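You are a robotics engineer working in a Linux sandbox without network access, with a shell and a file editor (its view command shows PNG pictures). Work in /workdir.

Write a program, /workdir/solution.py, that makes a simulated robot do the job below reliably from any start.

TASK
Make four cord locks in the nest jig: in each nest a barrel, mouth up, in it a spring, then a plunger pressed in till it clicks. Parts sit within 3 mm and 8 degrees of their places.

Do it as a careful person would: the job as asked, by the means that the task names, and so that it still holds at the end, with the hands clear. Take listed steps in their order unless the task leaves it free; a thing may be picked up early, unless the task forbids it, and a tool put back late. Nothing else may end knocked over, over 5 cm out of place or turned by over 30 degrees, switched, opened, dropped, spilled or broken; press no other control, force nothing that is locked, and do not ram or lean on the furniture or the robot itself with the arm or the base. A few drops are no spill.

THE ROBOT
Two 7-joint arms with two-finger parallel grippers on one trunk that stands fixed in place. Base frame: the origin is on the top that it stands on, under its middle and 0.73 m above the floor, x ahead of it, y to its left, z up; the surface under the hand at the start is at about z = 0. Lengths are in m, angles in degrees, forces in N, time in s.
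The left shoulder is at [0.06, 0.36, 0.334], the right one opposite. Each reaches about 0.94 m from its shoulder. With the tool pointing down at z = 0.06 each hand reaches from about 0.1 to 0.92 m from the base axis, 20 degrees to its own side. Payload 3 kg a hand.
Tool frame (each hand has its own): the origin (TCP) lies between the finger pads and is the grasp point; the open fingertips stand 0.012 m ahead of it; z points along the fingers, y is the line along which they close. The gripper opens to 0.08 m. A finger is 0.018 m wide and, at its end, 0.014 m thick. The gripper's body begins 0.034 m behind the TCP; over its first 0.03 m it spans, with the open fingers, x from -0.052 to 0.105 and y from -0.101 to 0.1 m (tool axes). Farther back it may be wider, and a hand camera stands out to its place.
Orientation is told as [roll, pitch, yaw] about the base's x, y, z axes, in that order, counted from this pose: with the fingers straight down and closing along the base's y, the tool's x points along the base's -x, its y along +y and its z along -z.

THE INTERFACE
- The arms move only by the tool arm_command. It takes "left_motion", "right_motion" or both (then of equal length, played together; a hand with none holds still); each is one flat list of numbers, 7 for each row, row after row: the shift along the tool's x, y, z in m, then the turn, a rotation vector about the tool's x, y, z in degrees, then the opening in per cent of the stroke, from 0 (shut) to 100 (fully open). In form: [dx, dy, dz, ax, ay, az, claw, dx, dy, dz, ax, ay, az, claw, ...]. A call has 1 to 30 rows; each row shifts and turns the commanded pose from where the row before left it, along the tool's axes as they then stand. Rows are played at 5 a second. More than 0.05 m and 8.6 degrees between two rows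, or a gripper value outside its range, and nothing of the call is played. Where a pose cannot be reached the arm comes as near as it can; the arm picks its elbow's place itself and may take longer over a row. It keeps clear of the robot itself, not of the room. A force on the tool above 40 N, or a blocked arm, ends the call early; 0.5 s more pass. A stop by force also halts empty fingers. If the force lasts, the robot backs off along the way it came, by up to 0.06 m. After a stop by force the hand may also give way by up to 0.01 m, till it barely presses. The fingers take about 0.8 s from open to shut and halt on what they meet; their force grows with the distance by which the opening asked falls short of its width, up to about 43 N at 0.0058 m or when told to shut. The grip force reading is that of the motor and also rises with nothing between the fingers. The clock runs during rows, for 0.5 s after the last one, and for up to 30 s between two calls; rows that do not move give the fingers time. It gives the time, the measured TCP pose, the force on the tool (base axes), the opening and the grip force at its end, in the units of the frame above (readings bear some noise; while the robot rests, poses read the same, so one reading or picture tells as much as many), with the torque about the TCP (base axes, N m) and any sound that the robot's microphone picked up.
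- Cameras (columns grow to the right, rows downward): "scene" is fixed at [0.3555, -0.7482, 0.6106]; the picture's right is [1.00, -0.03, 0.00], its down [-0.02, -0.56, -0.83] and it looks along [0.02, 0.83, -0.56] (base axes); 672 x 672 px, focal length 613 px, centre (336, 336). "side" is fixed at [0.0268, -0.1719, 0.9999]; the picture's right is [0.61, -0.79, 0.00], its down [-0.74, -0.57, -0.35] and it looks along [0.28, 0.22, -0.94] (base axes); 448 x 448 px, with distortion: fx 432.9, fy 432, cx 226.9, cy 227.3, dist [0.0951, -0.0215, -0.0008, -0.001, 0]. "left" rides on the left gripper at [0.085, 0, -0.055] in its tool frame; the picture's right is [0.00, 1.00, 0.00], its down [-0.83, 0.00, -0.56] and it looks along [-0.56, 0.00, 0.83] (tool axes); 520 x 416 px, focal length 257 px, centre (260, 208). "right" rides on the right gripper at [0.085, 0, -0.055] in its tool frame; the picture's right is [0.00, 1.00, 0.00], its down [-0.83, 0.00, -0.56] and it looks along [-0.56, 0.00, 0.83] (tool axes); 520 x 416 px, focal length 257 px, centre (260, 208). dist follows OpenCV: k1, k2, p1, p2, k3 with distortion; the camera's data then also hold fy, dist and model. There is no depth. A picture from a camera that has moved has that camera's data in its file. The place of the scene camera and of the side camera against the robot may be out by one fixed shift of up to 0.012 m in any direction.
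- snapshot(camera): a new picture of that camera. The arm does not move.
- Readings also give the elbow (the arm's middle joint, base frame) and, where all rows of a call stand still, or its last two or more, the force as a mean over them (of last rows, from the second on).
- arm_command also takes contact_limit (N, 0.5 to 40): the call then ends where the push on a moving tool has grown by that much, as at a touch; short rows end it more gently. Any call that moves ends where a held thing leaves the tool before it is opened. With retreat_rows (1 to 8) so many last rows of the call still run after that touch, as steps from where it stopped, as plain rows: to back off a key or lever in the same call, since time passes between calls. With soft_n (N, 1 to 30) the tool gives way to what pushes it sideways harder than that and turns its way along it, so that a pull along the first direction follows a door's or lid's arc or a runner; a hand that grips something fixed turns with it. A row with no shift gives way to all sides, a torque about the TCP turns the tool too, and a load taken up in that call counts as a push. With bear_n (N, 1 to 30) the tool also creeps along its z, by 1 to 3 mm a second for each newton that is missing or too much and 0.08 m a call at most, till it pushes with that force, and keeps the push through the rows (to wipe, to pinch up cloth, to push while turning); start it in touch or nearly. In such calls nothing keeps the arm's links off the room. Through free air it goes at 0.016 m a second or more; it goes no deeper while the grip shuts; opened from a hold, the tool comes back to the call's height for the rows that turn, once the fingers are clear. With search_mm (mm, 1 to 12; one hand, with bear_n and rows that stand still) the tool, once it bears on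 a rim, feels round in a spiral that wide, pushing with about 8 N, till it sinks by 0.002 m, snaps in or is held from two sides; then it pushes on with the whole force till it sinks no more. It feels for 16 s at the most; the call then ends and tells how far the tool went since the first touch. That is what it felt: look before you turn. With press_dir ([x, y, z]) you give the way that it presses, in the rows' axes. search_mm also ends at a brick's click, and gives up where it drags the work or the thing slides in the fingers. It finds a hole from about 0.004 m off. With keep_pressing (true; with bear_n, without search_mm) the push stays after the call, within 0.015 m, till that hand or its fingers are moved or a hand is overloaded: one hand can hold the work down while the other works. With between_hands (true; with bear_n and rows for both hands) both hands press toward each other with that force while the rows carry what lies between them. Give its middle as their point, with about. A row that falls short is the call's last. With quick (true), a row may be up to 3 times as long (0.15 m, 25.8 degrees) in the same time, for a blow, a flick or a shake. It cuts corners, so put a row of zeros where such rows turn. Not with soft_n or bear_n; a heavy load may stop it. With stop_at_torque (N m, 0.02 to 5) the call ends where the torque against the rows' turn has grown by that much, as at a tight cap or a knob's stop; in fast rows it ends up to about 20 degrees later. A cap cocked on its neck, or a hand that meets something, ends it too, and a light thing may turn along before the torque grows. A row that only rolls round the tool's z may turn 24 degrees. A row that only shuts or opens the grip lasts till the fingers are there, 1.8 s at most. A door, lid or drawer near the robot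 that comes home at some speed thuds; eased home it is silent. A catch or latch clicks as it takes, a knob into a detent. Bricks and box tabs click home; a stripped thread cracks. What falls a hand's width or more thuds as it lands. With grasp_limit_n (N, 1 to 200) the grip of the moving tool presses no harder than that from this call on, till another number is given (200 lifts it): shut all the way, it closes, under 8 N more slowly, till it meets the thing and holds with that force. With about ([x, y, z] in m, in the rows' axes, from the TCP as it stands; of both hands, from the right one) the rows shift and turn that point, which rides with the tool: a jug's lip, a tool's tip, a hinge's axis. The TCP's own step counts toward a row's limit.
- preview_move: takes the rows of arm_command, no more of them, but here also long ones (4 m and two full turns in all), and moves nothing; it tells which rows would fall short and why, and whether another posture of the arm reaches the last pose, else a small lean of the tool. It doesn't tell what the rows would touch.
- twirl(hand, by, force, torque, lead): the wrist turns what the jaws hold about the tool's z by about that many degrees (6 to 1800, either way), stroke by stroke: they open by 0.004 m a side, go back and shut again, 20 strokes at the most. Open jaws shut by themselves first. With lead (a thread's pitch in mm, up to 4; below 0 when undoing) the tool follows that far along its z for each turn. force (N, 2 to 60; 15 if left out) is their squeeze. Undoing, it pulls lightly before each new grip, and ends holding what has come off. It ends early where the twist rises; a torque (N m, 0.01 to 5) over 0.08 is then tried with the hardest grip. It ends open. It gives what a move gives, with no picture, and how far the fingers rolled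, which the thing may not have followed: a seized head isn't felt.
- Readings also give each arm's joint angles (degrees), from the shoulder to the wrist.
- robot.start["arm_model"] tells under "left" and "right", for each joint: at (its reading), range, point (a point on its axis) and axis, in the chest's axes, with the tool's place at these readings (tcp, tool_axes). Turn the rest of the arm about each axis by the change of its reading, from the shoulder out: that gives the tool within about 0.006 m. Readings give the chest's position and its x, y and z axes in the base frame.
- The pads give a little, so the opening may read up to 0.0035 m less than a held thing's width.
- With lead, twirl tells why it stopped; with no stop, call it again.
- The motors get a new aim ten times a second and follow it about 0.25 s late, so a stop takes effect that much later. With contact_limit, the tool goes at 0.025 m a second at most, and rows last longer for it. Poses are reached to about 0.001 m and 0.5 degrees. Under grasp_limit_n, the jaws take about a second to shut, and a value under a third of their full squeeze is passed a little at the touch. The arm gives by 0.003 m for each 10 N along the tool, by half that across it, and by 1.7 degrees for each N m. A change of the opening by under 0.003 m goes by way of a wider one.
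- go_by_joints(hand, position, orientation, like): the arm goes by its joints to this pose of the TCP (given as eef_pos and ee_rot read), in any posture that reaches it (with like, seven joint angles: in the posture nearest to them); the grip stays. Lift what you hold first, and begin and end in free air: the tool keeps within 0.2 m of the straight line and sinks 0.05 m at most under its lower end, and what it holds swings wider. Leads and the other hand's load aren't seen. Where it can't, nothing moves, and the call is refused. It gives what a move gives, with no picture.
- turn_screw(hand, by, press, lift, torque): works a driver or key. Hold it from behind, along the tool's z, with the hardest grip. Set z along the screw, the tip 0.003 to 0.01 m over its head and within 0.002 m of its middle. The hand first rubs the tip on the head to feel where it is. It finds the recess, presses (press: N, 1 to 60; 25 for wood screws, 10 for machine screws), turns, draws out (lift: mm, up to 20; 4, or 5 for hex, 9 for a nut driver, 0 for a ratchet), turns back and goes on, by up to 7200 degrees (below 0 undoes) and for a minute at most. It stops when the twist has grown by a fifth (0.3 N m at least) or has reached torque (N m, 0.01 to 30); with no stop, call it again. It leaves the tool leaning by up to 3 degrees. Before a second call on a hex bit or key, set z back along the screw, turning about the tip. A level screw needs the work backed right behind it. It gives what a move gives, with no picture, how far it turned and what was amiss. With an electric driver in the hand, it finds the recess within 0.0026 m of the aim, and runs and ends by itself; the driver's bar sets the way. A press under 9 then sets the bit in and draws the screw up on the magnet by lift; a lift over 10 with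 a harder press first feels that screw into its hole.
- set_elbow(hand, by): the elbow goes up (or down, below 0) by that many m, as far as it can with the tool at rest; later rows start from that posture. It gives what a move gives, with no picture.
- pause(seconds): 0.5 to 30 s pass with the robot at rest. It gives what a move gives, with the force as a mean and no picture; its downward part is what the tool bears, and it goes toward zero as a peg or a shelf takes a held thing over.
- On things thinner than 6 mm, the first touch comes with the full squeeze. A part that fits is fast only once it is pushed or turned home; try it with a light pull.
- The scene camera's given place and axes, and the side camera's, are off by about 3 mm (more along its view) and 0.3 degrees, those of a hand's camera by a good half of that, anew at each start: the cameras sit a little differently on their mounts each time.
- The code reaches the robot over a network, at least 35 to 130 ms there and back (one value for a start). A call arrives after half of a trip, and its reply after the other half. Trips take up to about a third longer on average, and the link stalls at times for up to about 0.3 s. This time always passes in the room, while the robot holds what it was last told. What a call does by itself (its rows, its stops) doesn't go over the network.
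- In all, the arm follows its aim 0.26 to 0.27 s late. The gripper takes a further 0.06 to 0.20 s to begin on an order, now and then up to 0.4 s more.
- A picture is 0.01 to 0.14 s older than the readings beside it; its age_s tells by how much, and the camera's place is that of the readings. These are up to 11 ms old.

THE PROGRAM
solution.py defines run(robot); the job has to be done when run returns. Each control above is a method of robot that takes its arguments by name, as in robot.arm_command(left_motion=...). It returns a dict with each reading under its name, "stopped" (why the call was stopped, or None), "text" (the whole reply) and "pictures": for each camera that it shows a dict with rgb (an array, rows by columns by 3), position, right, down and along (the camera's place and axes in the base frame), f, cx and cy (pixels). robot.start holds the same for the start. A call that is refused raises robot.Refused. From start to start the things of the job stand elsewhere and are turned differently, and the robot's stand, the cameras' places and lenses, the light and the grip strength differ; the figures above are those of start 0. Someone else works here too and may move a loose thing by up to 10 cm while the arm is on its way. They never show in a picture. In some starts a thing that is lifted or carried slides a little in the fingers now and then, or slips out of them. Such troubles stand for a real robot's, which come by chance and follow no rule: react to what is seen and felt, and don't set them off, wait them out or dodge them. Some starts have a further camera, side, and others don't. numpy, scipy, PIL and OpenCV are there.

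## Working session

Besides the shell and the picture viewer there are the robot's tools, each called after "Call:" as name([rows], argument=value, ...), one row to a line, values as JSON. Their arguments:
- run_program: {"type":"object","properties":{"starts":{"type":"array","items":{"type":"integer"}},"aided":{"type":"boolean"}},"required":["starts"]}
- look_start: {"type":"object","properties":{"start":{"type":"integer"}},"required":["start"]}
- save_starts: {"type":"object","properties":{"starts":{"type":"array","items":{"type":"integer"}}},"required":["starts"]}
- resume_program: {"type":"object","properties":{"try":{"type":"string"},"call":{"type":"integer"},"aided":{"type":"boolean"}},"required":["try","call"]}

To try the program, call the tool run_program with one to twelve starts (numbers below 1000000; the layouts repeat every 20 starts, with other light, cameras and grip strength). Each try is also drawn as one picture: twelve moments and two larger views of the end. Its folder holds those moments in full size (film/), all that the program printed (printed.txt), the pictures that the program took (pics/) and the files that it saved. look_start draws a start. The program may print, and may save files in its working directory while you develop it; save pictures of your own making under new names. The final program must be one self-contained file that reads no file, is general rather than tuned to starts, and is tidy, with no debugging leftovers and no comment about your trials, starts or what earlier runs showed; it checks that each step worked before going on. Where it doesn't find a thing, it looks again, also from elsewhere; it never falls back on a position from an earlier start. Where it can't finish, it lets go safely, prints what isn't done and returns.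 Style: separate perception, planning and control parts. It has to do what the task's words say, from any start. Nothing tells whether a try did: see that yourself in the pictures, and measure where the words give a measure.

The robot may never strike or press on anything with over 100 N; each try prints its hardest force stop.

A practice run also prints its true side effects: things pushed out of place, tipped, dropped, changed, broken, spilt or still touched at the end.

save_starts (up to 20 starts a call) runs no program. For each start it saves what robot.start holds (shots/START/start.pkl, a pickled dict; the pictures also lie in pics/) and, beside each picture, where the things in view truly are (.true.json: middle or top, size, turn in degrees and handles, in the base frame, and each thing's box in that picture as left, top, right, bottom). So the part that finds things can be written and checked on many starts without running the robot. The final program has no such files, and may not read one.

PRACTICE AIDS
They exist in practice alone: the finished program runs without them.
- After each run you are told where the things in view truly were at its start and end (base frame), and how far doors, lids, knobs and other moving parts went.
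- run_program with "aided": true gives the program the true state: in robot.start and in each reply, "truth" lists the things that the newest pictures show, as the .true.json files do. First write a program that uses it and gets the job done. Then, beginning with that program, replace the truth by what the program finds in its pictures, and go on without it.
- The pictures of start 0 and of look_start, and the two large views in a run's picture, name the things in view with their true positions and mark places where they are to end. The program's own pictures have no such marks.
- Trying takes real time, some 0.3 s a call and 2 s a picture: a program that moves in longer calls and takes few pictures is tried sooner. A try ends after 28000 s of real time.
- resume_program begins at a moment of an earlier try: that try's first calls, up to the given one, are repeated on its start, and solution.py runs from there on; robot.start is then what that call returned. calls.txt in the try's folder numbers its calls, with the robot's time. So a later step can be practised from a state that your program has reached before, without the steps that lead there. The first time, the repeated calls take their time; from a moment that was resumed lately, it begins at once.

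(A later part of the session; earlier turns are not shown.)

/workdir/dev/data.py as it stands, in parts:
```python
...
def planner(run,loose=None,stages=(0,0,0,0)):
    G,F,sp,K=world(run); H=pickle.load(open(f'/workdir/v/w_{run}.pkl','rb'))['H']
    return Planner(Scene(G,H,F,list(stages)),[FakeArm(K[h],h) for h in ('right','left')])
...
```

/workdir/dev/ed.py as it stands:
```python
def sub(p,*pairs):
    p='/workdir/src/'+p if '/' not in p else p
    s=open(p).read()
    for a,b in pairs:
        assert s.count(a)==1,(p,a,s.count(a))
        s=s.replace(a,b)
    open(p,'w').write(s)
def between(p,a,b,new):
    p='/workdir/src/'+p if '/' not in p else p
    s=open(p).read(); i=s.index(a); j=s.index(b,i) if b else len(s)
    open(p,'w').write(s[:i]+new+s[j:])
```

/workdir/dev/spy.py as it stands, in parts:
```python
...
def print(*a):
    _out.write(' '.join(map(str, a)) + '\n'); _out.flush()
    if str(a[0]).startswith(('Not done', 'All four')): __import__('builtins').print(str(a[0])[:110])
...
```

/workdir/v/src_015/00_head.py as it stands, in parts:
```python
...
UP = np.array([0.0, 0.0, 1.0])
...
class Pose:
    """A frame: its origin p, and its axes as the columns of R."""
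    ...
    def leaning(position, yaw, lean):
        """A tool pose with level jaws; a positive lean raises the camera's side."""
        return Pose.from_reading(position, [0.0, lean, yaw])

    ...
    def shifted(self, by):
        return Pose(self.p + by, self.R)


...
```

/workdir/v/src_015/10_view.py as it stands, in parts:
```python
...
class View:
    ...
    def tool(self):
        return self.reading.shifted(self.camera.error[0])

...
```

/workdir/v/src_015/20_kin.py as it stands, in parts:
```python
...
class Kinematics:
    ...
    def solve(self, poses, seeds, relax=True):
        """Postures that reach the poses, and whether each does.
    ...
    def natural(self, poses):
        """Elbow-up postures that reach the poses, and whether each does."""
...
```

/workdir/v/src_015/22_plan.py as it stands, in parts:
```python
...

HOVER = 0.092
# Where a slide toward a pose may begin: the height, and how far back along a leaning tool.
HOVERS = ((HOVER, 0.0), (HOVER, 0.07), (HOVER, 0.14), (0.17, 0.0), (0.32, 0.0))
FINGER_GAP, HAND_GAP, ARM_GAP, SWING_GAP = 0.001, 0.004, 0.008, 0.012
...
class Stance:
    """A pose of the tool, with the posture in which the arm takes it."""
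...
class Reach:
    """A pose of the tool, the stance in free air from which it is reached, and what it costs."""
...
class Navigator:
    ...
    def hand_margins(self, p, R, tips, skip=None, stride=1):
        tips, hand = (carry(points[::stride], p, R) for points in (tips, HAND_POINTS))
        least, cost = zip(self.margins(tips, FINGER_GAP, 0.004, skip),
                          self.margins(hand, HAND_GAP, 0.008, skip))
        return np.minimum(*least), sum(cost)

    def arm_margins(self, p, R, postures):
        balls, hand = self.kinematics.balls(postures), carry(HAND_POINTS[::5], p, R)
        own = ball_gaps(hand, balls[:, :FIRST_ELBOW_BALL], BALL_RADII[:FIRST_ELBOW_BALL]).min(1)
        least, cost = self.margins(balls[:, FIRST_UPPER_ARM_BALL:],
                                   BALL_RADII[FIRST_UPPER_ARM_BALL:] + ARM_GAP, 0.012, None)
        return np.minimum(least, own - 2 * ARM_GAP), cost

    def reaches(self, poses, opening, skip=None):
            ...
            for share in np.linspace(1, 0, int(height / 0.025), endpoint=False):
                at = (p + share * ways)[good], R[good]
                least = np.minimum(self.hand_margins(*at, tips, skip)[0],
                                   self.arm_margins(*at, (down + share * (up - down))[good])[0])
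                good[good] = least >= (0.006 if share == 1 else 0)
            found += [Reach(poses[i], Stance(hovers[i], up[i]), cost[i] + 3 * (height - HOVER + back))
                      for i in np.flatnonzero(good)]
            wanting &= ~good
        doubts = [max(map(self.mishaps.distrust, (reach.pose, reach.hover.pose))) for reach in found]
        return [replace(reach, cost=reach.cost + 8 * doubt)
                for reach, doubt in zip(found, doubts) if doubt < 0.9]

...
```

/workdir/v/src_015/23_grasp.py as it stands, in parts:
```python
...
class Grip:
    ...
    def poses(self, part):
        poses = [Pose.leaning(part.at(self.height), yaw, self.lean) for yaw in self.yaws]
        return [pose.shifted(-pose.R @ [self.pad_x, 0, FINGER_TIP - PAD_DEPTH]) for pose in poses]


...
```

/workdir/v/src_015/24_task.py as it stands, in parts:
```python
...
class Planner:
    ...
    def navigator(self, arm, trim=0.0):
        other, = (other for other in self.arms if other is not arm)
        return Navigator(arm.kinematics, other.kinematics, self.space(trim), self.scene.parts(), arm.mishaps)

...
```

```bash
cd /workdir && cat src/12_parts.py src/13_scene.py; cat dev/ed.py dev/sum.sh dev/ctx.sh dev/t46.py dev/t56.py dev/t59.py
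```

```text
# ---- The parts ------------------------------------------------------------------------

@dataclass(frozen=True)
class Shape:
    """A solid of revolution made of convex pieces, each a list of (radius, height) circles."""
    name: str
    pieces: tuple

    @cached_property
    def height(self):
        return self.pieces[-1][-1][1]

    @cached_property
    def radius(self):
        return max(radius for piece in self.pieces for radius, _ in piece)

    @cached_property
    def hulls(self):
        return [np.vstack([radius * RING + (height - self.height / 2) * UP
                           for radius, height in piece]) for piece in self.pieces]


RING = circle(20)
BARREL = Shape("barrel", (((0.0083, 0), (0.011, 0.0035), (0.0127, 0.009), (0.0127, 0.0125),
                           (0.0103, 0.019), (0.008, 0.023)),))
SPRING = Shape("spring", (((0.005, 0), (0.005, 0.014)),))
PLUNGER = Shape("plunger", (((0.0047, 0), (0.0057, 0.0015), (0.0057, 0.012)),
                            ((0.0088, 0.012), (0.0088, 0.018), (0.008, 0.019))))
THUMB_NUT = Shape("thumb nut", (((0.015, 0), (0.015, 0.015)),))
BORE_RADIUS = 0.007


@dataclass(frozen=True, eq=False)
class Part:
    """A part's place. Its axis points from foot to head; score and quality rate the match."""
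    shape: Shape
    centre: np.ndarray
    axis: np.ndarray
    score: float = 0.0
    quality: float = 0.0

    @staticmethod
    def standing(shape, foot):
        return Part(shape, foot + shape.height / 2 * UP, UP)

    @cached_property
    def frame(self):
        side = unit(np.cross(self.axis, UP if abs(self.axis[2]) < 0.9 else [1.0, 0, 0]))
        return Pose(self.centre, np.column_stack([side, np.cross(self.axis, side), self.axis]))

    @cached_property
    def hulls(self):
        return [self.frame.outward(hull) for hull in self.shape.hulls]

    @property
    def points(self):
        return np.vstack(self.hulls)

    @property
    def tilt(self):
        return angle_between(self.axis, UP)

    @property
    def convincing(self):
        return self.quality > (0.2 if self.shape is SPRING else 0.5)

    def at(self, height):
        """The point of the axis at a height above the part's foot."""
        return self.centre + (height - self.shape.height / 2) * self.axis

    def seen_from(self, pose):
        return replace(self, centre=pose.inward(self.centre), axis=self.axis @ pose.R)

    def carried_by(self, pose):
        return replace(self, centre=pose.outward(self.centre), axis=pose.R @ self.axis)

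    def faces(self, eye):
        """The outlines that show from a point, as sets of corners, the farthest first."""
        ahead = (eye - self.centre) @ self.axis > 0
        if self.shape is BARREL:
            mouth = self.frame.outward(BORE_RADIUS * RING + BARREL.height / 2 * UP)
            return self.hulls + ([mouth] if (eye - mouth[0]) @ self.axis > 0 else [])
        if self.shape is SPRING:
            return self.hulls + [self.frame.outward(0.004 * RING + end * SPRING.height * UP)
                                 for end in (-0.5, 0.5)]
        return [face for hull in self.hulls[::1 if ahead else -1]
                for face in (hull, hull[-len(RING):] if ahead else hull[:len(RING)])]


RESTING_AXES = [UP, -UP] + [direction(90, heading) for heading in range(0, 360, 45)]
SPRING_AXES = [UP] + RESTING_AXES[2:6]
EDGE_WORTH = 0.002
SLANTED_AXES = [direction(tilt, heading) for tilt in (30, 60, 135) for heading in range(20, 360, 45)]


def edge_directions(image, faint):
    """Vectors at twice each edge's angle, about 1 long where its slope is well above faint."""
    down, right = np.gradient(image)
    energy = right ** 2 + down ** 2
    scale = (energy + blur(energy, 2.0)) / 2 + faint ** 2
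    return (right ** 2 - down ** 2) / scale, 2 * right * down / scale


def drawn_edges(covers):
    """The edges of faces that are drawn one over another."""
    drawing = np.zeros_like(covers[0])
    for shade, cover in zip((1, 2, -1, 1), covers):
        drawing += cover * (shade - drawing)
    return edge_directions(drawing, 0.3)


def correlate(terms):
    return sum(cv2.filter2D(np.float32(evidence), -1, template, borderType=cv2.BORDER_CONSTANT)
               for evidence, template in terms)


class Patch:
    """The evidence in one view round one spot, against which outlines are matched."""

    def __init__(self, view, spot, usable, nests=()):
        self.view, self.eye = view, view.eye
        self.pixel = float(self.eye.inward(spot)[2] / view.focal)
        half = int(0.036 / self.pixel)
        self.corner = view.project(spot).round() - half
        steps = np.arange(2 * half + 1)
        self.pixels = np.dstack(np.meshgrid(steps, steps)) + self.corner
        self.usable = sample(usable, self.pixels)
        self.in_nest = sample(view.stencil([nest + NEST_RADIUS * RING for nest in nests]), self.pixels)

    def cut(self, image):
        return sample(image, self.pixels) * self.usable

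    @cached_property
    def plastic(self):
        """A nest is dark by itself, so darkness tells little there."""
        return np.minimum(self.cut(self.view.plastic), 1 - 0.8 * self.in_nest)

    @cached_property
    def edges(self):
        off_rims = 1 - cv2.morphologyEx(self.in_nest, cv2.MORPH_GRADIENT, disc(2))
        light = blur(np.log(sample(self.view.grey, self.pixels) + 10), 0.7)
        weight = cv2.erode(self.usable, disc(1)) * off_rims * (EDGE_WORTH / self.pixel)
        return [layer * weight for layer in edge_directions(light, 0.025)]

    @cached_property
    def bore(self):
        return self.cut(self.view.bore)

    @cached_property
    def wire(self):
        return self.cut(self.view.wire)

    @property
    def thin_lines(self):
        light, bar = np.log(sample(self.view.grey, self.pixels) + 30), np.ones((7, 1))
        return blur(cv2.morphologyEx(light, cv2.MORPH_CLOSE, bar)
                    - cv2.morphologyEx(light, cv2.MORPH_OPEN, bar), 1.2)

    def covers(self, part):
        """The share of each pixel that each of a part's faces covers, with its centre in the middle."""
        fine, middle = 4, self.view.project(part.centre)
        outlines = [self.view.project(face) - middle for face in part.faces(self.eye.p)]
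        half = int(np.abs(np.vstack(outlines)).max()) + 3
        size, covers = 2 * half + 1, []
        for outline in outlines:
            canvas = np.zeros((size * fine, size * fine), np.uint8)
            corners = np.round(((outline + half + 0.5) * fine - 0.5) * 16).astype(np.int32)
            cv2.fillConvexPoly(canvas, cv2.convexHull(corners), 255, shift=4)
            covers.append(cv2.resize(canvas, (size, size), interpolation=cv2.INTER_AREA))
        return np.float32(covers) / 255

    def scores(self, part):
        """The evidence (m2) that a part covers, for each pixel as its centre; and its seen area."""
        covers = self.covers(part)
        outline = covers.max(0)
        if part.shape is SPRING:
            outline -= covers[1:].min(0)
            terms = [(self.wire, outline)]
        else:
            terms = [(self.plastic, outline), *zip(self.edges, drawn_edges(covers))]
            terms += [(self.bore, mouth) for mouth in covers[1:] if part.shape is BARREL]
        middle = self.view.project(part.centre) - self.corner
        seen = (cv2.getRectSubPix(self.usable, outline.shape, middle.tolist()) * outline).sum()
        return correlate(terms) * self.pixel ** 2, seen * self.pixel ** 2

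    def outline_quality(self, part):
        """How well a part's edges alone match, within a few pixels of its place."""
        covers = self.covers(part)
        scores = cv2.dilate(correlate(zip(self.edges, drawn_edges(covers))), disc(0.0015 / self.pixel))
        middle = self.view.project(part.centre) - self.corner
        return sample(scores, middle[None, None]).item() / covers.max(0).sum()


class Matcher:
    """Fits parts to what several views show round one spot."""
    LATTICE = box_corners(*[np.linspace(-1, 1, 7)] * 3)

    def __init__(self, views, spot, ground=None, others=()):
        ignore = [hull for other in others for hull in other.hulls]
        self.spot, self.ground = spot, ground
        nests = ground.jig.nests() if ground else ()
        self.patches = [Patch(view, spot, view.unobstructed & ~view.stencil(ignore, grow=2), nests)
                        for view in views]
        self.weights = np.array([1 / patch.pixel for patch in self.patches])
        self.weights /= self.weights.sum()

    def place(self, part, reach):
        """Shifts a part, by about reach at most, to where it matches best and rests on the ground."""
        maps, areas = zip(*(patch.scores(part) for patch in self.patches))
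        centre, limits = part.centre, (-1, 1)
        for zoom in (1, 4, 16):
            if self.ground and zoom < 16:
                limits = self.ground.resting_heights(replace(part, centre=centre))
            trials = np.r_[centre[:2], np.clip(centre[2], *limits)] + self.LATTICE * reach / zoom
            trials[:, 2] = np.clip(trials[:, 2], *limits)
            scores = self.weights @ [
                cv2.remap(scores, np.float32(patch.view.project(trials[None]) - patch.corner), None,
                          cv2.INTER_LANCZOS4)[0] for patch, scores in zip(self.patches, maps)]
            centre = trials[scores.argmax()]
        area = max(self.weights @ areas, part.shape.radius ** 2)
        return Part(part.shape, centre, part.axis, scores.max(), scores.max() / area)

    def best(self, shapes, axes, centre=None, reach=0.006):
        centre = self.spot if centre is None else centre
        return max((self.place(Part(shape, centre, axis), reach) for shape in shapes for axis in axes),
                   key=lambda part: part.score)

    def refine(self, part):
        """Turns and shifts a part to the nearest best match."""
        part = self.place(part, 0.002)
        for step in np.radians([16, 10, 6, 3]):
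            axes = unit(part.axis + step * circle(5) @ part.frame.R.T)
            part = max(part, self.best([part.shape], axes, part.centre, 0.002), key=lambda p: p.score)
        return part


# ---- What else stands on the bench ----------------------------------------------------

FLAT_TOP, TRAY_FLOOR, TRAY_RIM_WIDTH, HOLDER_HOLE_FLOOR = 0.011, 0.004, 0.009, 0.006
PRESS_ROD_TOP, TALLEST = 0.14, 0.28
WORK_AREA = box_corners((0.02, 0.7), (-0.54, 0.52), (0.0,))


def find_flats(views):
    """The corners of the red tray and of the wooden holder, by name."""
    grid = bench_grid(FLAT_TOP - 0.003)
    blue, red = median_of_views([view.look_up(view.hue, grid) for view in views], 2).transpose(2, 0, 1)
    flats = {}
    for name, mask in (("tray", red > 0.4), ("holder", (red > 0.1) & (blue < -0.11))):
        labels, count = ndimage.label(cv2.morphologyEx(np.uint8(mask), cv2.MORPH_OPEN, disc(3)))
        for label in range(1, count + 1):
            box = cv2.minAreaRect(grid[labels == label][:, :2].copy())
            if 0.07 < min(box[1]) < 0.125 and 0.13 < max(box[1]) < 0.185:
                flats[name] = np.array([[*xy, z] for xy in cv2.boxPoints(box) for z in (0, FLAT_TOP)])
    return flats


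class Ground:
    """The surfaces on which parts rest: the bench, the jig, the tray and the holder."""

    def __init__(self, jig, flats):
        self.jig, self.flats = jig, flats
        flanges, block = (footprint(hull) for hull in jig.hulls())
        self.heights = np.zeros(block.shape, np.float32)
        for corners in flats.values():
            self.heights[footprint(corners)] = FLAT_TOP
        if "tray" in flats:
            floor = cv2.erode(np.uint8(footprint(flats["tray"])), disc(TRAY_RIM_WIDTH / CELL))
            self.heights[floor > 0] = TRAY_FLOOR
        self.heights[flanges], self.heights[block] = JIG_FLANGE_TOP, JIG_TOP
        for nest in jig.nests():
            self.heights[footprint(nest + (NEST_RADIUS - CELL) * RING)] = NEST_FLOOR
        hollowed = np.where(flanges & ~block, np.float32(0.003), self.heights)
        if "holder" in flats:
            hollowed[footprint(flats["holder"])] = HOLDER_HOLE_FLOOR
        self.bounds = cv2.erode(hollowed, disc(3)), cv2.dilate(self.heights, disc(1))

    @property
    def hulls(self):
        return (*self.jig.hulls(), *self.flats.values())

    def resting_heights(self, part):
        """The lowest and the highest that a part's centre can be when it rests where it is."""
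        points = part.points
        cells = cells_of(points)
        return [part.centre[2] + (bound[cells] - points[:, 2]).max() for bound in self.bounds]


def likely_spots(views, images, clutter, levels, size):
    """Spots of about that size, off the clutter, where most views agree on the evidence."""
    grids = np.array([bench_grid(z, size / 2) for z in levels])
    votes = np.array([blur(median_of_views([view.look_up(image, grid, view.unobstructed)
                                            for view, image in zip(views, images)], 2), 1.3)
                      for grid in grids])
    cluttered = (distance_to(clutter < 0.02) * CELL > 0.025) & ~footprint(0.14 * RING)
    votes *= (footprint(WORK_AREA) & ~cluttered)[cells_of(grids)]
    labels, count = ndimage.label((votes == cv2.dilate(votes.max(0), disc(4))) & (votes > 0.1))
    peaks = ndimage.maximum_position(votes, labels, range(1, count + 1))
    return [grids[peak].astype(float) for peak in sorted(peaks, key=lambda peak: -votes[peak])[:40]]


def find_parts(views, scene):
    """The parts that a scene does not hold yet, and the thumb nuts that look like them."""
    found = []
    for shapes, axes, evidence, levels, size in (
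            ((BARREL, PLUNGER, THUMB_NUT), RESTING_AXES, "plastic", (0.011, 0.02, 0.03, 0.04), 0.006),
            ((SPRING,), SPRING_AXES, "wire", (0.007, 0.014, 0.021), 0.004)):
        known = [hull for part in scene.parts() + found for hull in part.hulls]
        images = [np.where(view.stencil(known, grow=2), np.float32(-0.2), getattr(view, evidence))
                  for view in views]
        for spot in likely_spots(views, images, scene.clutter, levels, size):
            others, showing = scene.parts() + found, views_of(spot, views)
            if len(showing) < 2 or any(np.linalg.norm(spot - p.centre) < p.shape.radius for p in others):
                continue
            matcher = Matcher(showing, spot, scene.ground, others)
            part = max((matcher.best([shape], [UP] if shape is THUMB_NUT else axes) for shape in shapes),
                       key=lambda p: p.score)
            if part.convincing:
                found.append(part)
    return found


def carve_heights(views, parts):
    """An upper bound on the height of all but these parts, for each cell of the bench's grid.

    A point is free where views see the bench, or a known low thing, through it.
    """
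    hulls = [hull for part in parts for hull in part.hulls]
    masks = []
    for view in views:
        unknown = ~(view.bare | view.stencil([*view.low_things, *hulls], grow=3))
        masks.append(np.dstack([view.bare, unknown, unknown & ~view.large_things()]))
    heights, standing, beside = np.float32(0), True, False
    for z in np.arange(0.01, TALLEST, 0.01):
        grid = bench_grid(z, 2 * CELL) + np.float32([CELL / 2, CELL / 2, 0])
        looks = np.array([view.look_up(mask, grid) for view, mask in zip(views, masks)])
        seen = np.isfinite(looks[..., 0]).sum(0)
        bare, unknown, narrow = (looks > [0.8, 0.2, 0.2]).sum(0).transpose(2, 0, 1)
        standing = (standing | beside & (seen >= 3)) & (unknown >= 0.8 * seen)
        if z < 0.12:
            # Shiny things mirror the bench in their sides and show only their tops.
            standing |= (narrow >= 3) & (bare <= 0.2 * unknown) & (unknown >= 0.5 * seen)
        heights = np.where(standing, np.float32(z + 0.005), heights)
        # A thing may lean out over its own foot.
        beside = (distance_to(standing) <= 3) & (heights > 0) & (z > 0.08)
    return ndimage.grey_opening(heights, 2).repeat(2, 0).repeat(2, 1)


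def map_clutter(views, parts):
    """The clutter's heights, with an allowance for what the views cannot make out."""
    heights, grid = carve_heights(views, parts), bench_grid(0.015)
    # Few views reach the tops of tall things, so these are widened and carried on to the rear.
    tops = heights * ((heights > 0.15) & (grid[..., 0] > 0.25))
    tops = cv2.dilate(tops, np.ones((15, 37)), anchor=(18, 14)) * (distance_to(heights > 0) * CELL < 0.005)
    # The green press base carries thin rods.
    green = median_of_views([view.look_up(view.hue[..., 1], grid) for view in views], 2) < -0.25
    rods = PRESS_ROD_TOP * (distance_to(distance_to(green) * CELL > 0.014) * CELL > 0.04)
    return np.float32(np.max([heights, tops, rods], 0))

def sub(p,*pairs):
    p='/workdir/src/'+p if '/' not in p else p
    s=open(p).read()
    for a,b in pairs:
        assert s.count(a)==1,(p,a,s.count(a))
        s=s.replace(a,b)
    open(p,'w').write(s)
def between(p,a,b,new):
    p='/workdir/src/'+p if '/' not in p else p
    s=open(p).read(); i=s.index(a); j=s.index(b,i) if b else len(s)
    open(p,'w').write(s[:i]+new+s[j:])
#!/bin/bash
for d in /workdir/runs/$1_*; do echo "== $(basename $d) $(grep -c '^JIG' $d/out.txt) surveys; $(tail -2 $d/out.txt | cut -c1-90 | tr '\n' ' ') refused $(grep -c REFUSED $d/out.txt)"; grep '^Setback' $d/out.txt | cut -c10-${2:-100} | uniq -c | sed 's/^ */  /' | head -${3:-8}; done
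#!/bin/bash
# ctx.sh run pattern nth before after
f=/workdir/runs/$1/out.txt; n=$(grep -n "$2" $f | sed -n ${3:-1}p | cut -d: -f1); sed -n "$((n-${4:-8})),$((n+${5:-0}))p" $f | sed "s/{'contact_limit': \([0-9]*\)}/T\1/; s/{'grasp_limit_n': \([0-9]*\)}/G\1/; s/, / /g; s/  */ /g" | cut -c1-${6:-170}
from data import *
for run in (R13+['012_start100','012_start103','012_start106','012_start107','012_start108'])[int(sys.argv[1])::2]:
    V,G,st,S=surveys(run)[0]
    sc=Scene(G,None,[],[0]*4); sc.clutter=map_clutter(V[:18],[]); t=time.time(); F=find_parts(V[:26],sc); t=time.time()-t
    H=map_clutter(V[:26],F)
    pickle.dump(dict(jig=(G.jig.x,G.jig.y,G.jig.yaw),flats=G.flats,H=H,F=[(f.shape.name,f.centre,f.axis) for f in F]),open(f'/workdir/v/w_{run}.pkl','wb'))
    sp=Space(G,H); out=[]
    for th in things(S).values():
        if 'leaflet' in th['name'] and abs(th['centre'][1])<.7:
            fr=Jig(*th['centre'][:2],th['yaw']+90).frame
            pts=fr.outward([[-.0965+.153*u,y,.265*u] for u in np.linspace(0,1,28) for y in np.linspace(-.21,.21,85)])
            pts=pts[pts[:,1]>-.55]; g=sp.gaps(pts); k=g.argmax(); out.append('%.1f@%s'%(g[k]*1e3,pts[k].round(2)))
    print(run,out,[sum(f.shape is s for f in F) for s in SH.values()],'%.0fs'%t)
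from data import *
for run in W13[int(sys.argv[1])::2]:
    pl=planner(run); F=pl.scene.loose
    for f in F:
        if f.shape is THUMB_NUT: continue
        k=ASSEMBLY.index(f.shape)
        pl.scene.loose=[g for g in F if g is f or g.shape is THUMB_NUT or ASSEMBLY.index(g.shape)>k]; pl.scene.stages=[k+1]*3+[k]
        c,s=try_part(pl,f)
        if c>5.5: print(run[-3:],s,flush=True)
from data import *
run=sys.argv[1]; c=np.array([float(x) for x in sys.argv[2].split(',')])
pl=planner(run); F=pl.scene.loose; f=min(F,key=lambda f:apart(f.centre,c)); k=ASSEMBLY.index(f.shape)
pl.scene.loose=[g for g in F if g is f or g.shape is THUMB_NUT or ASSEMBLY.index(g.shape)>k]; pl.scene.stages=[k+1]*3+[k]
print(try_part(pl,f))
```

```bash
cd /workdir && cat dev/data.py; for r in 123 130 133; do grep -n "out of reach" runs/015_start$r/out.txt | grep -v Setback | cut -c1-330; done
```

```text
import pickle,glob,sys,time,json
sys.path.insert(0,'/workdir/dev'); from mont import mont
exec(''.join(open(f).read() for f in sorted(glob.glob('/workdir/src/*.py'))))
np.set_printoptions(suppress=True,precision=4,linewidth=200)
def shots(run):
    out=[]
    with open(f'/workdir/runs/{run}/shots.pkl','rb') as f:
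        while True:
            try: s=pickle.load(f)
            except EOFError: break
            s['pic']['rgb']=cv2.imdecode(s['pic']['rgb'],1); h=s['side']
            s['tool']=Pose.from_reading(s['last'][h+'_eef_pos'],s['last'][h+'_ee_rot']); s['width']=s['last'][h+'_gripper_width']
            out.append(s)
    return out
SURV=['006_start2']+['007_start%d'%s for s in (5,12,13,14,17,18,19)]
def truthJ(run): return np.array([float(x) for x in [l for l in open(f'/workdir/runs/{run}/out.txt') if l.startswith('J ')][0][3:-2].split()])
def things(S):
    T={}
    for s in S:
        for t in s['truth'] or []:
            n=t['name'].replace(' coils','')
            T.setdefault((n,*t['centre'][:2]),t)
    return T
def survey(run):
    S=shots(run); cams={h:Camera() for h in ('left','right')}
    V=[View(s['pic'],cams[s['side']],s['tool'],s['width']) for s in S]
    sv=V[2:8]+V[17:23]; learn_bench_colour(sv)
    J=truthJ(run); jig,m=calibrate([V[o+i] for i in (1,2,3,6) for o in (8,23)],Jig(J[0],J[1],0))
    V=[View(s['pic'],cams[s['side']],s['tool'],s['width']) for s in S]
    return S,V,jig
def crop(im,v,c,half=0.025,size=150):
    p=v.project(np.array(c,float)); k=2*half/size/(v.eye.inward(c)[2]/v.focal)
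    M=np.float32([[k,0,p[0]-k*size/2],[0,k,p[1]-k*size/2]])
    return cv2.warpAffine(im,M,(size,size),flags=cv2.INTER_CUBIC|cv2.WARP_INVERSE_MAP)
def gam(rgb,g=.6): return (255*(rgb[...,::-1]/255.)**g).astype(np.uint8)
def heat(a,lo,hi): return cv2.cvtColor(np.clip((np.nan_to_num(a)-lo)/(hi-lo)*255,0,255).astype(np.uint8),cv2.COLOR_GRAY2BGR)
def true_parts(T):
    out=[]
    for t in T:
        n=t['name']; c=np.array(t['centre'],float)
        if 'ball barrel' in n: out.append((BARREL,c,t))
        elif 'big plunger' in n: out.append((PLUNGER,c,t))
        elif n=='short steel spring': out.append((SPRING,c+[0,0,.0036],t))
        elif n=='short steel spring coils': out.append((SPRING,c-[0,0,.0035],t))
        elif 'black thumb nut' in n: out.append((THUMB_NUT,c,t))
    res=[]
    for o in out:
        if not any(o[0] is r[0] and np.linalg.norm(o[1]-r[1])<.009 for r in res): res.append(o)
    return res
def overlay(v,c,parts,half=.022,size=250,im=None,cols=((0,255,0),(0,0,255),(255,0,0),(0,255,255))):
    p=v.project(np.array(c,float)); k=2*half/size/(v.eye.inward(c)[2]/v.focal)
    out=gam(crop(v.picture["rgb"],v,c,half,size)).copy() if im is None else im
    for j,part in enumerate(parts):
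        for h in part.hulls:
            q=((v.project(h)-p)/k+size/2)*16
            cv2.polylines(out,[cv2.convexHull(q.round().astype(np.int32))],True,cols[j%len(cols)],1,cv2.LINE_AA,4)
    return out
SURV2=['008_start%d'%s for s in (100,102,104,105,109,111,113,114,117,118)]
def survey2(run):
    S=shots(run); cams={h:Camera() for h in ('left','right')}
    V=[View(s['pic'],cams[s['side']],s['tool'],s['width']) for s in S]
    for c in cams.values(): learn_bench_colour(c,V[:18])
    J=truthJ(run); jig,m=calibrate(V[18:26],Jig(J[0],J[1],0))
    G=Ground(jig,find_flats(V[:18]))
    V=[View(s['pic'],cams[s['side']],s['tool'],s['width'],G.hulls) for s in S]
    return S,V,G
SH={s.name:s for s in (BARREL,SPRING,PLUNGER,THUMB_NUT)}
def world(run):
    d=pickle.load(open(f'/workdir/v/w_{run}.pkl','rb')); G=Ground(Jig(*d['jig']),d['flats'])
    F=[Part(SH[n],c,a) for n,c,a in d['F']]
    st=pickle.load(open(f'/workdir/runs/{run}/start.pkl','rb'))
    chest=Pose(np.array(st['chest position']),np.array(st['chest axes']).T)
    K={h:Kinematics(st['arm_model'][h],chest) for h in ('left','right')}
    return G,F,Space(G,d['H']),K
import ast,re
def episodes(run):
    """parse a job run: returns shots, views, list of dict(shape, held, shots, jig, ground, locks)"""
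    S=shots(run); V=[None]*len(S); eps=[]; cur=None; cams={h:Camera() for h in ('left','right')}; G=None; locks=[0]*4
    for l in open(f'/workdir/runs/{run}/out.txt'):
        if l.startswith('JIG'):
            j,c,f=ast.literal_eval(l[4:]); cams={h:Camera(np.array(e),np.array(b),g) for h,(e,b,g) in zip(('right','left'),c)}
            G=Ground(Jig(*j[:3]),{k:np.array(v) for k,v in f.items()})
        elif m:=re.match(r'   \. \d+ shot (\d+)',l):
            k=int(m[1])
            if k>=len(S): break
            s=S[k]; V[k]=View(s['pic'],cams[s['side']],s['tool'],s['width'],G.hulls if G else ()); s['G']=G; s['locks']=list(locks)
            if cur is not None:
                if cur['released']: cur['after']=k; cur=None
                else: cur['shots'].append(k)
        elif l.startswith('HELD'):
            n=l.split()[1]; a=re.findall(r'\[[^\]]*\]',l)
            cur=dict(held=Part(SH[n],np.array(ast.literal_eval(a[0])),np.array(ast.literal_eval(a[1]))),shots=[],released=False,G=G,after=None); eps.append(cur)
        elif l.startswith('RELEASE') and cur: cur['released']=True
        elif l.startswith('SETBACK') or 'slipped out' in l: cur=None
        elif l.startswith('LOCKS'): locks=ast.literal_eval(l[6:])
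    return S,V,eps
R12=[r.split('/')[-1] for r in sorted(glob.glob('/workdir/runs/012_*'))]
def world2(run,k):
    d=pickle.load(open(f'/workdir/runs/{run}/world{k}.pkl','rb')); G=Ground(Jig(*d['jig']),d['flats'])
    F=[Part(SH[n],c,a,1,1) for n,c,a in d['F']]
    st=pickle.load(open(f'/workdir/runs/{run}/start.pkl','rb'))
    chest=Pose(np.array(st['chest position']),np.array(st['chest axes']).T)
    K={h:Kinematics(st['arm_model'][h],chest) for h in ('left','right')}
    return G,F,d['H'],K
def hmap(H,F=(),pts=None,sc=1.5):
    im=cv2.applyColorMap(np.uint8(np.clip(H/.28,0,1)*255),cv2.COLORMAP_TURBO); im[H==0]=255
    im=cv2.resize(im,None,fx=sc,fy=sc,interpolation=cv2.INTER_NEAREST)
    px=lambda p:(int((p[1]-BENCH_Y[0])/CELL*sc),int((p[0]-BENCH_X[0])/CELL*sc))
    for f in F: cv2.circle(im,px(f.centre),int(f.shape.radius/CELL*sc),(0,0,0),1)
    if pts is not None:
        for p in pts: cv2.circle(im,px(p),1,(255,0,255),-1)
    return im
def surveys(run):
    """list of (views of the survey, ground, stages) with calibrated cameras"""
    S=shots(run); out=[]; ks=[]; 
    lines=open(f'/workdir/runs/{run}/out.txt').read().split('\n')
    for i,l in enumerate(lines):
        if m:=re.match(r'   \. \d+ shot (\d+)',l):
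            k=int(m[1])
            if k>=len(S): break
            if S[k]['side']=='right' and np.linalg.norm(S[k]['tool'].p-[.54,-.44,.34])<.004: ks=[]
            ks.append(k)
        elif l.startswith('JIG'):
            j,c,f=ast.literal_eval(l[4:]); cams={h:Camera(np.array(e),np.array(b),g) for h,(e,b,g) in zip(('right','left'),c)}
            G=Ground(Jig(*j[:3]),{k:np.array(v) for k,v in f.items()})
            st=ast.literal_eval(next((x for x in lines[i:i+40] if x.startswith('LOCKS')),'LOCKS [0,0,0,0]')[6:])
            out.append(([View(S[k]['pic'],cams[S[k]['side']],S[k]['tool'],S[k]['width'],G.hulls) for k in ks],G,st,[S[k] for k in ks]))
    return out
R13=[r.split('/')[-1] for r in sorted(glob.glob('/workdir/runs/013_*'))]
def P(p): return '%s %s %s tilt %.0f q %.2f' % (p.shape.name, p.centre.round(4).tolist(), p.axis.round(2).tolist(), p.tilt, p.quality)
def nestviews(part=0,of=1):
    for f in sorted(glob.glob('/workdir/v/nest_*.pkl'))[part::of]:
        for o in pickle.load(open(f,'rb')):
            v=View({**o['pic'],'rgb':cv2.imdecode(o['pic']['rgb'],1)},Camera(*o['cam']),Pose(*o['tool']),o['w'])
            for n,st in o['nests']: yield f[16:-4],o['k'],v,n,st,o['held'] and Part(SH[o['held'][0]],*o['held'][1:])
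class FakeArm:
    def __init__(s,k,side):
        s.kinematics=k; s.side=side; s.trail=[park_stance(k)]; s.mishaps=Mishaps(); s.width=.03; s.parked=True
    stance=property(lambda s:s.trail[-1]); posture=property(lambda s:s.trail[-1].posture)
def planner(run,loose=None,stages=(0,0,0,0)):
    G,F,sp,K=world(run); H=pickle.load(open(f'/workdir/v/w_{run}.pkl','rb'))['H']
    return Planner(Scene(G,H,F,list(stages)),[FakeArm(K[h],h) for h in ('right','left')])
def try_part(pl,f,nest=3):
    t=time.time()
    for a in pl.arms: del a.trail[1:]
    a,vp=pl.viewpoints(pl.arms,f.centre,2,34,(),VIEW_DISTANCES); rv=vp and pl.route(a,vp[0].hover)
    r=pl.transfer(f,nest)
    if not r: return 99,'%s %s %.0f NONE v%d %.0fs'%(f.shape.name[0],f.centre[:2].round(3),f.tilt,len(vp),time.time()-t)
    a,T=r; r1=pl.route(a,T.pick.hover); a.trail+=r1 or [T.pick.hover]; r2=pl.route(a,T.put.hover)
    bad=not(r1 and r2 and rv and len(vp)==2)
    return T.cost+50*bad+10*(T.goal.nest is None and not f.tilt),'%s %s %.0f %s c%.1f l%d/%d x%.0f h%.2f nest %s r%s,%s v%d,%s %.0fs'%(f.shape.name[0],f.centre[:2].round(3),f.tilt,a.side[0],T.cost,T.grip.lean,round(T.put.pose.roll_pitch_yaw()[1]),T.grip.pad_x*1e3,T.pick.hover.pose.p[2],T.goal.nest,r1 and len(r1),r2 and len(r2),len(vp),rv and len(rv),time.time()-t)
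W13=R13+['012_start100','012_start103','012_start106','012_start107','012_start108']
127:   . 74 t123 l 30 x [-77.6  -0.  289.6] {'contact_limit': 5} -> [283.9, 327.0, 207.1] [-0.1, 15.0, 59.8] F [0.1, -0.1, -0.2] w 32.8 ["left hand out of reach, approached as far as the arm can: row 12 (row 12: the arm would meet the robot's body; short by 0.008 m and 0.0 degrees)"]
443:   . 275 t488 l 30 x [ 77.4   0.  289.6] {'contact_limit': 5} -> [284.7, 326.5, 160.0] [0.0, -15.0, -134.9] F [-0.7, -0.5, -0.9] w 33.0 ["left hand out of reach, approached as far as the arm can: row 17 (row 17: the arm would meet the robot's body; short by 0.01 m and 0.0 degrees)"]
457:   . 284 t514 l 30 x [-77.7  -0.1 289.6] {'contact_limit': 5} -> [284.7, 327.0, 161.7] [-0.2, 15.0, 45.0] F [-0.2, -0.7, 1.0] w 33.0 ["left hand out of reach, approached as far as the arm can: row 17 (row 17: the arm would meet the robot's body; short by 0.01 m and 0.0 degrees)"]
471:   . 293 t542 l 30 x [-77.6   0.  289.6] {'contact_limit': 5} -> [283.8, 322.5, 189.6] [0.0, 14.9, -74.8] F [-0.3, -0.4, -0.6] w 33.0 ["left hand out of reach, approached as far as the arm can: row 14 (row 14: the arm would meet the robot's body; short by 0.01 m and 0.0 degrees)"]
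390:   . 245 t384 r 30 x [-77.8  -0.  290. ] {'contact_limit': 5} -> [276.6, -269.9, 225.0] [0.1, 14.9, -75.1] F [-0.6, -0.5, 0.9] w 18.3 ["right hand out of reach, approached as far as the arm can: row 10 (row 10: the arm would meet the robot's body; short by 0.003 m and 0.0 degrees)"]
439:   . 279 t439 r 30 x [-77.8  -0.  290. ] {'contact_limit': 5} -> [278.0, -269.5, 222.3] [0.1, 15.0, -74.9] F [-0.2, -1.0, -0.8] w 18.3 ["right hand out of reach, approached as far as the arm can: row 11 (row 11: the arm would meet the robot's body; short by 0.01 m and 0.0 degrees)"]
529:   . 341 t532 r 30 x [-77.8  -0.  290. ] {'contact_limit': 5} -> [277.9, -270.0, 223.4] [0.1, 14.9, -74.8] F [0.1, 0.3, -0.9] w 17.2 ["right hand out of reach, approached as far as the arm can: row 10 (row 10: the arm would meet the robot's body; short by 0.004 m and 0.0 degrees)"]
545:   . 352 t554 r 30 x [ 77.5   0.1 290.1] {'contact_limit': 5} -> [277.9, -268.8, 222.1] [0.0, -15.1, 104.7] F [0.3, 0.3, -0.4] w 17.2 ["right hand out of reach, approached as far as the arm can: row 11 (row 11: the arm would meet the robot's body; short by 0.01 m and 0.0 degrees)"]
560:   . 357 t544 r 30 x [-76.7  -0.  286.7] {'contact_limit': 5} -> [326.3, -325.9, 213.4] [0.1, 14.9, 119.9] F [0.3, 0.8, -0.3] w 25.0 ["right hand out of reach, approached as far as the arm can: row 12 (row 12: the arm would meet the robot's body; short by 0.01 m and 0.0 degrees)"]
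```

```bash
cd /workdir && dev/ctx.sh 015_start123 "Setback: a pose" 1 8 4 220; echo; dev/ctx.sh 015_start133 "Setback: a pose" 1 8 4 220
```

```text
identify 2 barrel [0.2832 0.3245 0.0115] [0.0 0.0 1.0] tilt 0 q 1.98
plan ('left' 'lean' 15 0.0 'put' [-0.0 15.0 -15.0] [0.256 -0.067 0.008] 0 5.6)
 . 71 t116 l 1 x [0. 0. 0.] -> [305.7 316.9 91.6] [0.0 19.9 -19.9] F [-0.1 -0.2 -0.1] w 32.8 
 . 72 t118 l J [-1 0 1 0 1 0 -1] -> [284.3 327.4 320.0] [-0.1 14.9 59.9] F [0.1 0.8 0.2] w 32.8 
 . 73 shot 28 left
relocate 1 [ 0.4 -0.6 0. ] 1.96
relocate 3 [0. 0. 0.] 1.97
 . 74 t123 l 30 x [-77.6 -0. 289.6] T5 -> [283.9 327.0 207.1] [-0.1 15.0 59.8] F [0.1 -0.1 -0.2] w 32.8 ["left hand out of reach approached as far as the arm can: row 12 (row 12: the arm would meet the robot's body; shor
Setback: a pose was out of reach.
 . 75 t126 l 10 x [ 29.2 -0.3 -109.1] -> [284.1 327.2 319.9] [0.0 15.0 60.2] F [-0.4 0.4 0.4] w 32.8 
 . 76 t132 l J [-4 1 3 0 -2 0 2] -> [186.5 -103.9 91.9] [0.0 0.0 79.9] F [0.3 0.6 0.7] w 32.8 
 . 77 shot 29 left
 . 78 t139 l J [ 1 0 -1 0 1 0 -1] -> [209.0 -94.3 92.3] [-0.3 20.0 19.9] F [0.1 0.3 -0.2] w 32.8 

identify 2 plunger [0.3273 -0.3281 0.0095] [0.0 0.0 1.0] tilt 0 q 1.78
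plan ('right' 'lean' 15 0.0 'put' [0.0 15.0 105.0] [0.305 -0.023 0.024] 1 4.5)
 . 354 t537 r 1 x [0. 0. 0.] -> [330.9 -305.9 92.2] [0.0 19.9 79.9] F [0.8 -0.2 -0.6] w 25.0 
 . 355 t539 r J [0 0 0 0 0 0 0] -> [326.0 -326.0 319.9] [0.1 14.9 120.0] F [0.4 0.6 0.2] w 25.0 
 . 356 shot 120 right
relocate 1 [ 0.8 -0.8 0. ] 1.45
relocate 3 [ 0.1 -0.1 0. ] 1.7
 . 357 t544 r 30 x [-76.7 -0. 286.7] T5 -> [326.3 -325.9 213.4] [0.1 14.9 119.9] F [0.3 0.8 -0.3] w 25.0 ["right hand out of reach approached as far as the arm can: row 12 (row 12: the arm would meet the robot's body; sh
Setback: a pose was out of reach.
 . 358 t547 r 9 x [ 27.2 0.6 -103.1] -> [324.5 -326.2 320.4] [0.0 14.9 120.0] F [-0.2 0.4 -0.1] w 25.0 
 . 359 t550 r J [0 0 0 0 0 0 0] -> [337.7 -327.9 132.7] [0.1 20.1 0.0] F [0.3 -0.4 -0.1] w 25.0 
 . 360 shot 121 right
 . 361 t552 r J [-2 0 2 0 0 0 0] -> [335.3 -244.0 111.0] [-2.3 19.0 38.5] F [-0.2 1.1 0.0] w 25.0 
```

```bash
cd /workdir/dev && python - <<'E'
from ed import *
between('22_plan.py','''        found = []
        for height, back in HOVERS:''','''        doubts = [''','''        found = []
        for height, back, extra in HOVERS:
            ways = np.maximum(height - p[:, 2:], 0) * UP - back * R[:, :, 2] * [1, 1, 0]
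            left = np.flatnonzero(wanting)
            postures = down[left]
            for share in np.linspace(0, 1, int(height / 0.025) + 1)[1:]:
                if len(left):
                    at = (p + share * ways)[left], R[left]
                    postures, good = self.kinematics.solve(list(map(Pose, *at)), postures, relax=False)
                    least = np.minimum(self.hand_margins(*at, tips, skip)[0], self.arm_margins(*at, postures)[0])
                    good &= least >= (0.006 if share == 1 else 0)
                    left, postures = left[good], postures[good]
            found += [Reach(poses[i], Stance(poses[i].shifted(ways[i]), posture), cost[i] + extra)
                      for i, posture in zip(left, postures)]
            wanting[left] = False
''')
sub('22_plan.py',('''# Where a slide toward a pose may begin: the height, and how far back along a leaning tool.
HOVERS = ((HOVER, 0.0), (HOVER, 0.07), (HOVER, 0.14), (0.17, 0.0), (0.32, 0.0))''','''# Where a slide toward a pose may begin: the height, how far back along a leaning tool, and the cost.
HOVERS = ((0.092, 0.0, 0.0), (0.092, 0.07, 0.2), (0.092, 0.14, 0.4), (0.17, 0.0, 0.3),
          (0.068, 0.0, 0.6), (0.32, 0.0, 1.0))'''),('HOVER = 0.092\n',''))
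E
grep -n "HOVER\b" ../src/*.py; cd /workdir; for r in runs/015_*; do cp $r/world1.pkl v/w_$(basename $r).pkl; done; cd dev; cat >> data.py <<'E'
R15=[r.split('/')[-1] for r in sorted(glob.glob('/workdir/runs/015_*'))]
E
python t59.py 015_start123 0.283,0.324;  python t59.py 015_start130 0.278,-0.268; python t59.py 015_start133 0.327,-0.327
```

```text
(np.float64(4.7670008043225005), 'b [0.283 0.324] 0 l c4.8 l28/28 x-3 h0.09 nest 3 r1,1 v2,1 7s')
(np.float64(5.199705140382837), 's [ 0.277 -0.268] 0 l c5.2 l0/0 x0 h0.09 nest 3 r2,1 v2,2 8s')
(np.float64(5.90084245438009), 'p [ 0.328 -0.328] 0 r c5.9 l38/38 x-6 h0.09 nest 3 r2,2 v2,2 11s')
```

```bash
cd /workdir/dev && cat > t60.py <<'E'
from data import *
C=[('015_start123','left',[283.9, 327.0, 207.1],15,60),('015_start123','left',[284.7, 326.5, 160.0],-15,-135),('015_start123','left',[284.7, 327.0, 161.7],15,45),('015_start123','left',[283.8, 322.5, 189.6],15,-75),
('015_start130','right',[276.6, -269.9, 225.0],15,-75),('015_start130','right',[277.9, -268.8, 222.1],-15,105),('015_start133','right',[326.3, -325.9, 213.4],15,120)]
for run,side,p,lean,yaw in C:
    pl=planner(run); a=[x for x in pl.arms if x.side==side][0]; nv=pl.navigator(a); K=a.kinematics
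    zs=np.r_[.02:.33:.025]
    q,ok=K.natural([Pose.leaning(np.r_[np.array(p[:2])/1e3,.02],yaw,lean)]); out=[]
    for z in zs:
        P_=Pose.leaning(np.r_[np.array(p[:2])/1e3,z],yaw,lean)
        q,ok=K.solve([P_],q,relax=False); m=nv.arm_margins(P_.p[None],P_.R[None],q)[0][0]
        out.append('%d:%s%.0f/%.0f'%(z*1e3,'' if ok[0] else 'X',np.degrees(q[0,3]),m*1e3))
    print(p[2],' '.join(out))
print(np.degrees(K.low),np.degrees(K.high))
E
python t60.py
```

```text
207.1 20:169/73 45:X170/66 69:X170/63 95:X170/64 120:X170/62 145:X170/63 169:X170/64 194:X170/63 219:X170/60 244:X170/55 269:X170/52 295:168/50 320:165/48
160.0 20:X170/70 45:X170/88 69:X170/82 95:X170/75 120:X170/72 145:X170/74 169:X170/72 194:X170/71 219:X170/67 244:X170/63 269:170/60 295:167/57 320:164/56
161.7 20:X170/70 45:X170/87 69:X170/84 95:X170/85 120:X170/82 145:X170/82 169:X170/78 194:X170/72 219:X170/67 244:X170/63 269:170/60 295:167/57 320:164/56
189.6 20:170/4 45:X170/25 69:X170/62 95:X170/61 120:X170/60 145:X170/64 169:X170/60 194:X170/62 219:X170/62 244:X170/58 269:X170/54 295:168/52 320:165/50
225.0 20:167/44 45:X170/47 69:X170/55 95:X170/55 120:X170/55 145:X170/55 169:X170/55 194:X170/48 219:X170/36 244:X170/28 269:X170/18 295:X170/17 320:167/20
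222.1 20:167/42 45:X170/48 69:X170/56 95:X170/57 120:X170/57 145:X170/57 169:X170/57 194:X170/50 219:X170/36 244:X170/26 269:X170/23 295:170/27 320:167/27
213.4 20:162/34 45:167/29 69:X170/16 95:X170/38 120:X170/68 145:X170/81 169:X170/77 194:X170/69 219:X170/62 244:X170/56 269:X170/52 295:169/49 320:166/47
[-164.  -99. -164.    6. -164.  -33. -209.] [164.  99. 164. 174. 164. 179. 119.]
```

```bash
cd /workdir/dev && sed -i 's/for run in W13\[/for run in (R15+W13)[/' t56.py && (python t56.py 0 > ../v/o0.txt 2>&1 &) ; cd /workdir; dev/ctx.sh 015_start123 "did not go in" 1 12 3 200; echo; grep -h "'contact_limit': 3" runs/015_start123/out.txt | sed "s/{'contact_limit': \([0-9]*\)}/T\1/; s/, / /g; s/  */ /g" | cut -c1-250
```

```text
 . 422 t758 l 8 x [18.8 -0.1 69.8] T5 -> [300.0 34.3 19.7] [0.1 -14.8 -179.9] F [0.1 0.4 0.4] w 17.6 
 . 423 t759 l 1 x [0. 0. 0.] G9 -> [300.0 34.3 19.6] [0.1 -14.8 -179.9] F [0.0 -0.3 -0.1] w 9.0 
HELD spring [0.00111 0.0 0.01271] [-0.2554 0.0017 -0.9668]
 . 424 t761 l 7 x [-18.8 0.1 -69.8] -> [300.2 34.3 91.8] [0.1 -14.8 -179.8] F [-0.1 -0.4 -0.3] w 9.0 
 . 425 t763 l J [-5 0 5 0 -1 0 1] -> [257.7 66.9 92.4] [-0.2 -15.0 135.0] F [0.9 0.1 -0.1] w 9.0 
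 . 426 shot 144 left
 count None [0.256 0.068] load
 . 427 t764 l 3 x [ 9.2 -0. 34.2] -> [257.7 66.9 56.6] [-0.2 -15.1 135.3] F [0.9 0.4 0.2] w 9.0 
 . 428 t765 l 1 x [-0.1 0.1 0.8] -> [257.3 66.9 55.6] [-0.2 -15.1 135.3] F [0.5 1.0 0.6] w 9.0 
 . 429 shot 145 left
sag spring -0.7
 . 430 t766 l 1 x [2.5 0. 9.2] T3 -> [257.3 67.9 49.4] [-0.2 -15.1 135.3] F [-0.2 -0.5 0.6] w 9.0 ["stopped in row 1 (left hand): the force on the tool changed by as much as was asked; the commanded p
Setback: the spring did not go in.
 . 431 t768 l 4 x [-10.8 -0.1 -41.2] -> [257.0 67.4 91.8] [-0.2 -15.0 135.3] F [-0.1 -0.5 0.8] w 8.9 
 . 432 t770 l J [ 1 0 -1 0 0 0 0] -> [372.2 169.1 220.1] [0.2 -14.3 -179.9] F [-0.5 1.0 -0.2] w 9.0 
 . 433 t772 l J [ 4 0 -4 0 0 0 0] -> [437.1 316.8 129.7] [-0.1 -15.1 -134.9] F [-1.8 0.1 -0.5] w 9.0 

 . 206 t374 l 1 x [ 2.4 -0. 9. ] T3 -> [259.0 -66.4 32.1] [-0.1 -15.0 165.0] F [-0.3 0.4 0.1] w 24.3 
 . 237 t424 r 1 x [3.3 0. 7.4] T3 -> [257.8 -19.2 33.0] [0.1 -24.0 -120.3] F [0.7 -0.1 0.8] w 24.3 
 . 264 t464 l 1 x [-2.4 0. 8.9] T3 -> [255.9 21.6 32.9] [-0.1 14.9 -75.1] F [-0.9 0.2 -1.3] w 25.2 
 . 313 t581 r 1 x [-2.6 0. 9.8] T3 -> [255.0 65.1 32.6] [0.1 14.9 -104.8] F [-0.1 -0.6 0.0] w 24.4 
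 . 333 t613 r 1 x [-2.4 0. 8.9] T3 -> [256.7 -65.1 46.4] [-0.1 15.1 75.1] F [-0.3 -0.2 -1.1] w 9.3 
 . 355 t645 l 1 x [ 0. 0. 11.2] T3 -> [255.6 -21.3 43.6] [0.1 0.0 -150.2] F [-0.3 0.5 -0.5] w 9.3 
 . 388 t691 l 2 x [-3.1 0. 3.9] T3 -> [292.6 357.0 19.0] [0.2 38.0 15.1] F [0.0 0.1 0.2] w 9.1 
 . 405 t734 l 1 x [2.1 0. 7.8] T3 -> [256.8 21.4 47.2] [0.0 -15.1 105.1] F [0.5 0.5 -0.6] w 9.5 
 . 430 t766 l 1 x [2.5 0. 9.2] T3 -> [257.3 67.9 49.4] [-0.2 -15.1 135.3] F [-0.2 -0.5 0.6] w 9.0 ["stopped in row 1 (left hand): the force on the tool changed by as much as was asked; the commanded pose now lies on the row's line as far along as th"
 . 438 t776 l 2 x [1.2 0. 4.3] T3 -> [437.3 316.0 20.9] [-0.1 -14.9 -135.0] F [0.0 0.1 0.2] w 8.9 
 . 518 t897 l 1 x [-2.4 0. 9.1] T3 -> [256.3 66.3 46.6] [-0.1 15.1 -60.1] F [-0.3 0.5 -0.4] w 9.2 
 . 538 t922 l 1 x [ 0. 0. 12.7] T3 -> [255.2 -66.5 46.8] [-0.1 -0.2 -60.0] F [-1.2 -1.7 -0.3] w 16.5 ['heard: snap' "stopped in row 1 (left hand): the force on the tool changed by as much as was asked; the commanded pose now lies on the row's line as
 . 558 t947 l 1 x [ 0. 0. 12.9] T3 -> [255.8 -21.7 48.8] [-0.1 -0.1 -59.9] F [-1.1 -1.4 1.1] w 16.2 ['heard: snap' "stopped in row 1 (left hand): the force on the tool changed by as much as was asked; the commanded pose now lies on the row's line as 
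 . 577 t971 l 1 x [ 0. 0. 12.8] T3 -> [255.8 23.7 47.1] [0.0 0.1 30.1] F [0.4 -0.4 -0.3] w 16.2 ['heard: snap' "stopped in row 1 (left hand): the force on the tool changed by as much as was asked; the commanded pose now lies on the row's line as far 
 . 598 t1002 l 1 x [ 0. 0. 12.5] T3 -> [255.8 68.1 47.2] [-0.1 0.2 -44.9] F [0.8 -0.1 1.7] w 16.1 
```

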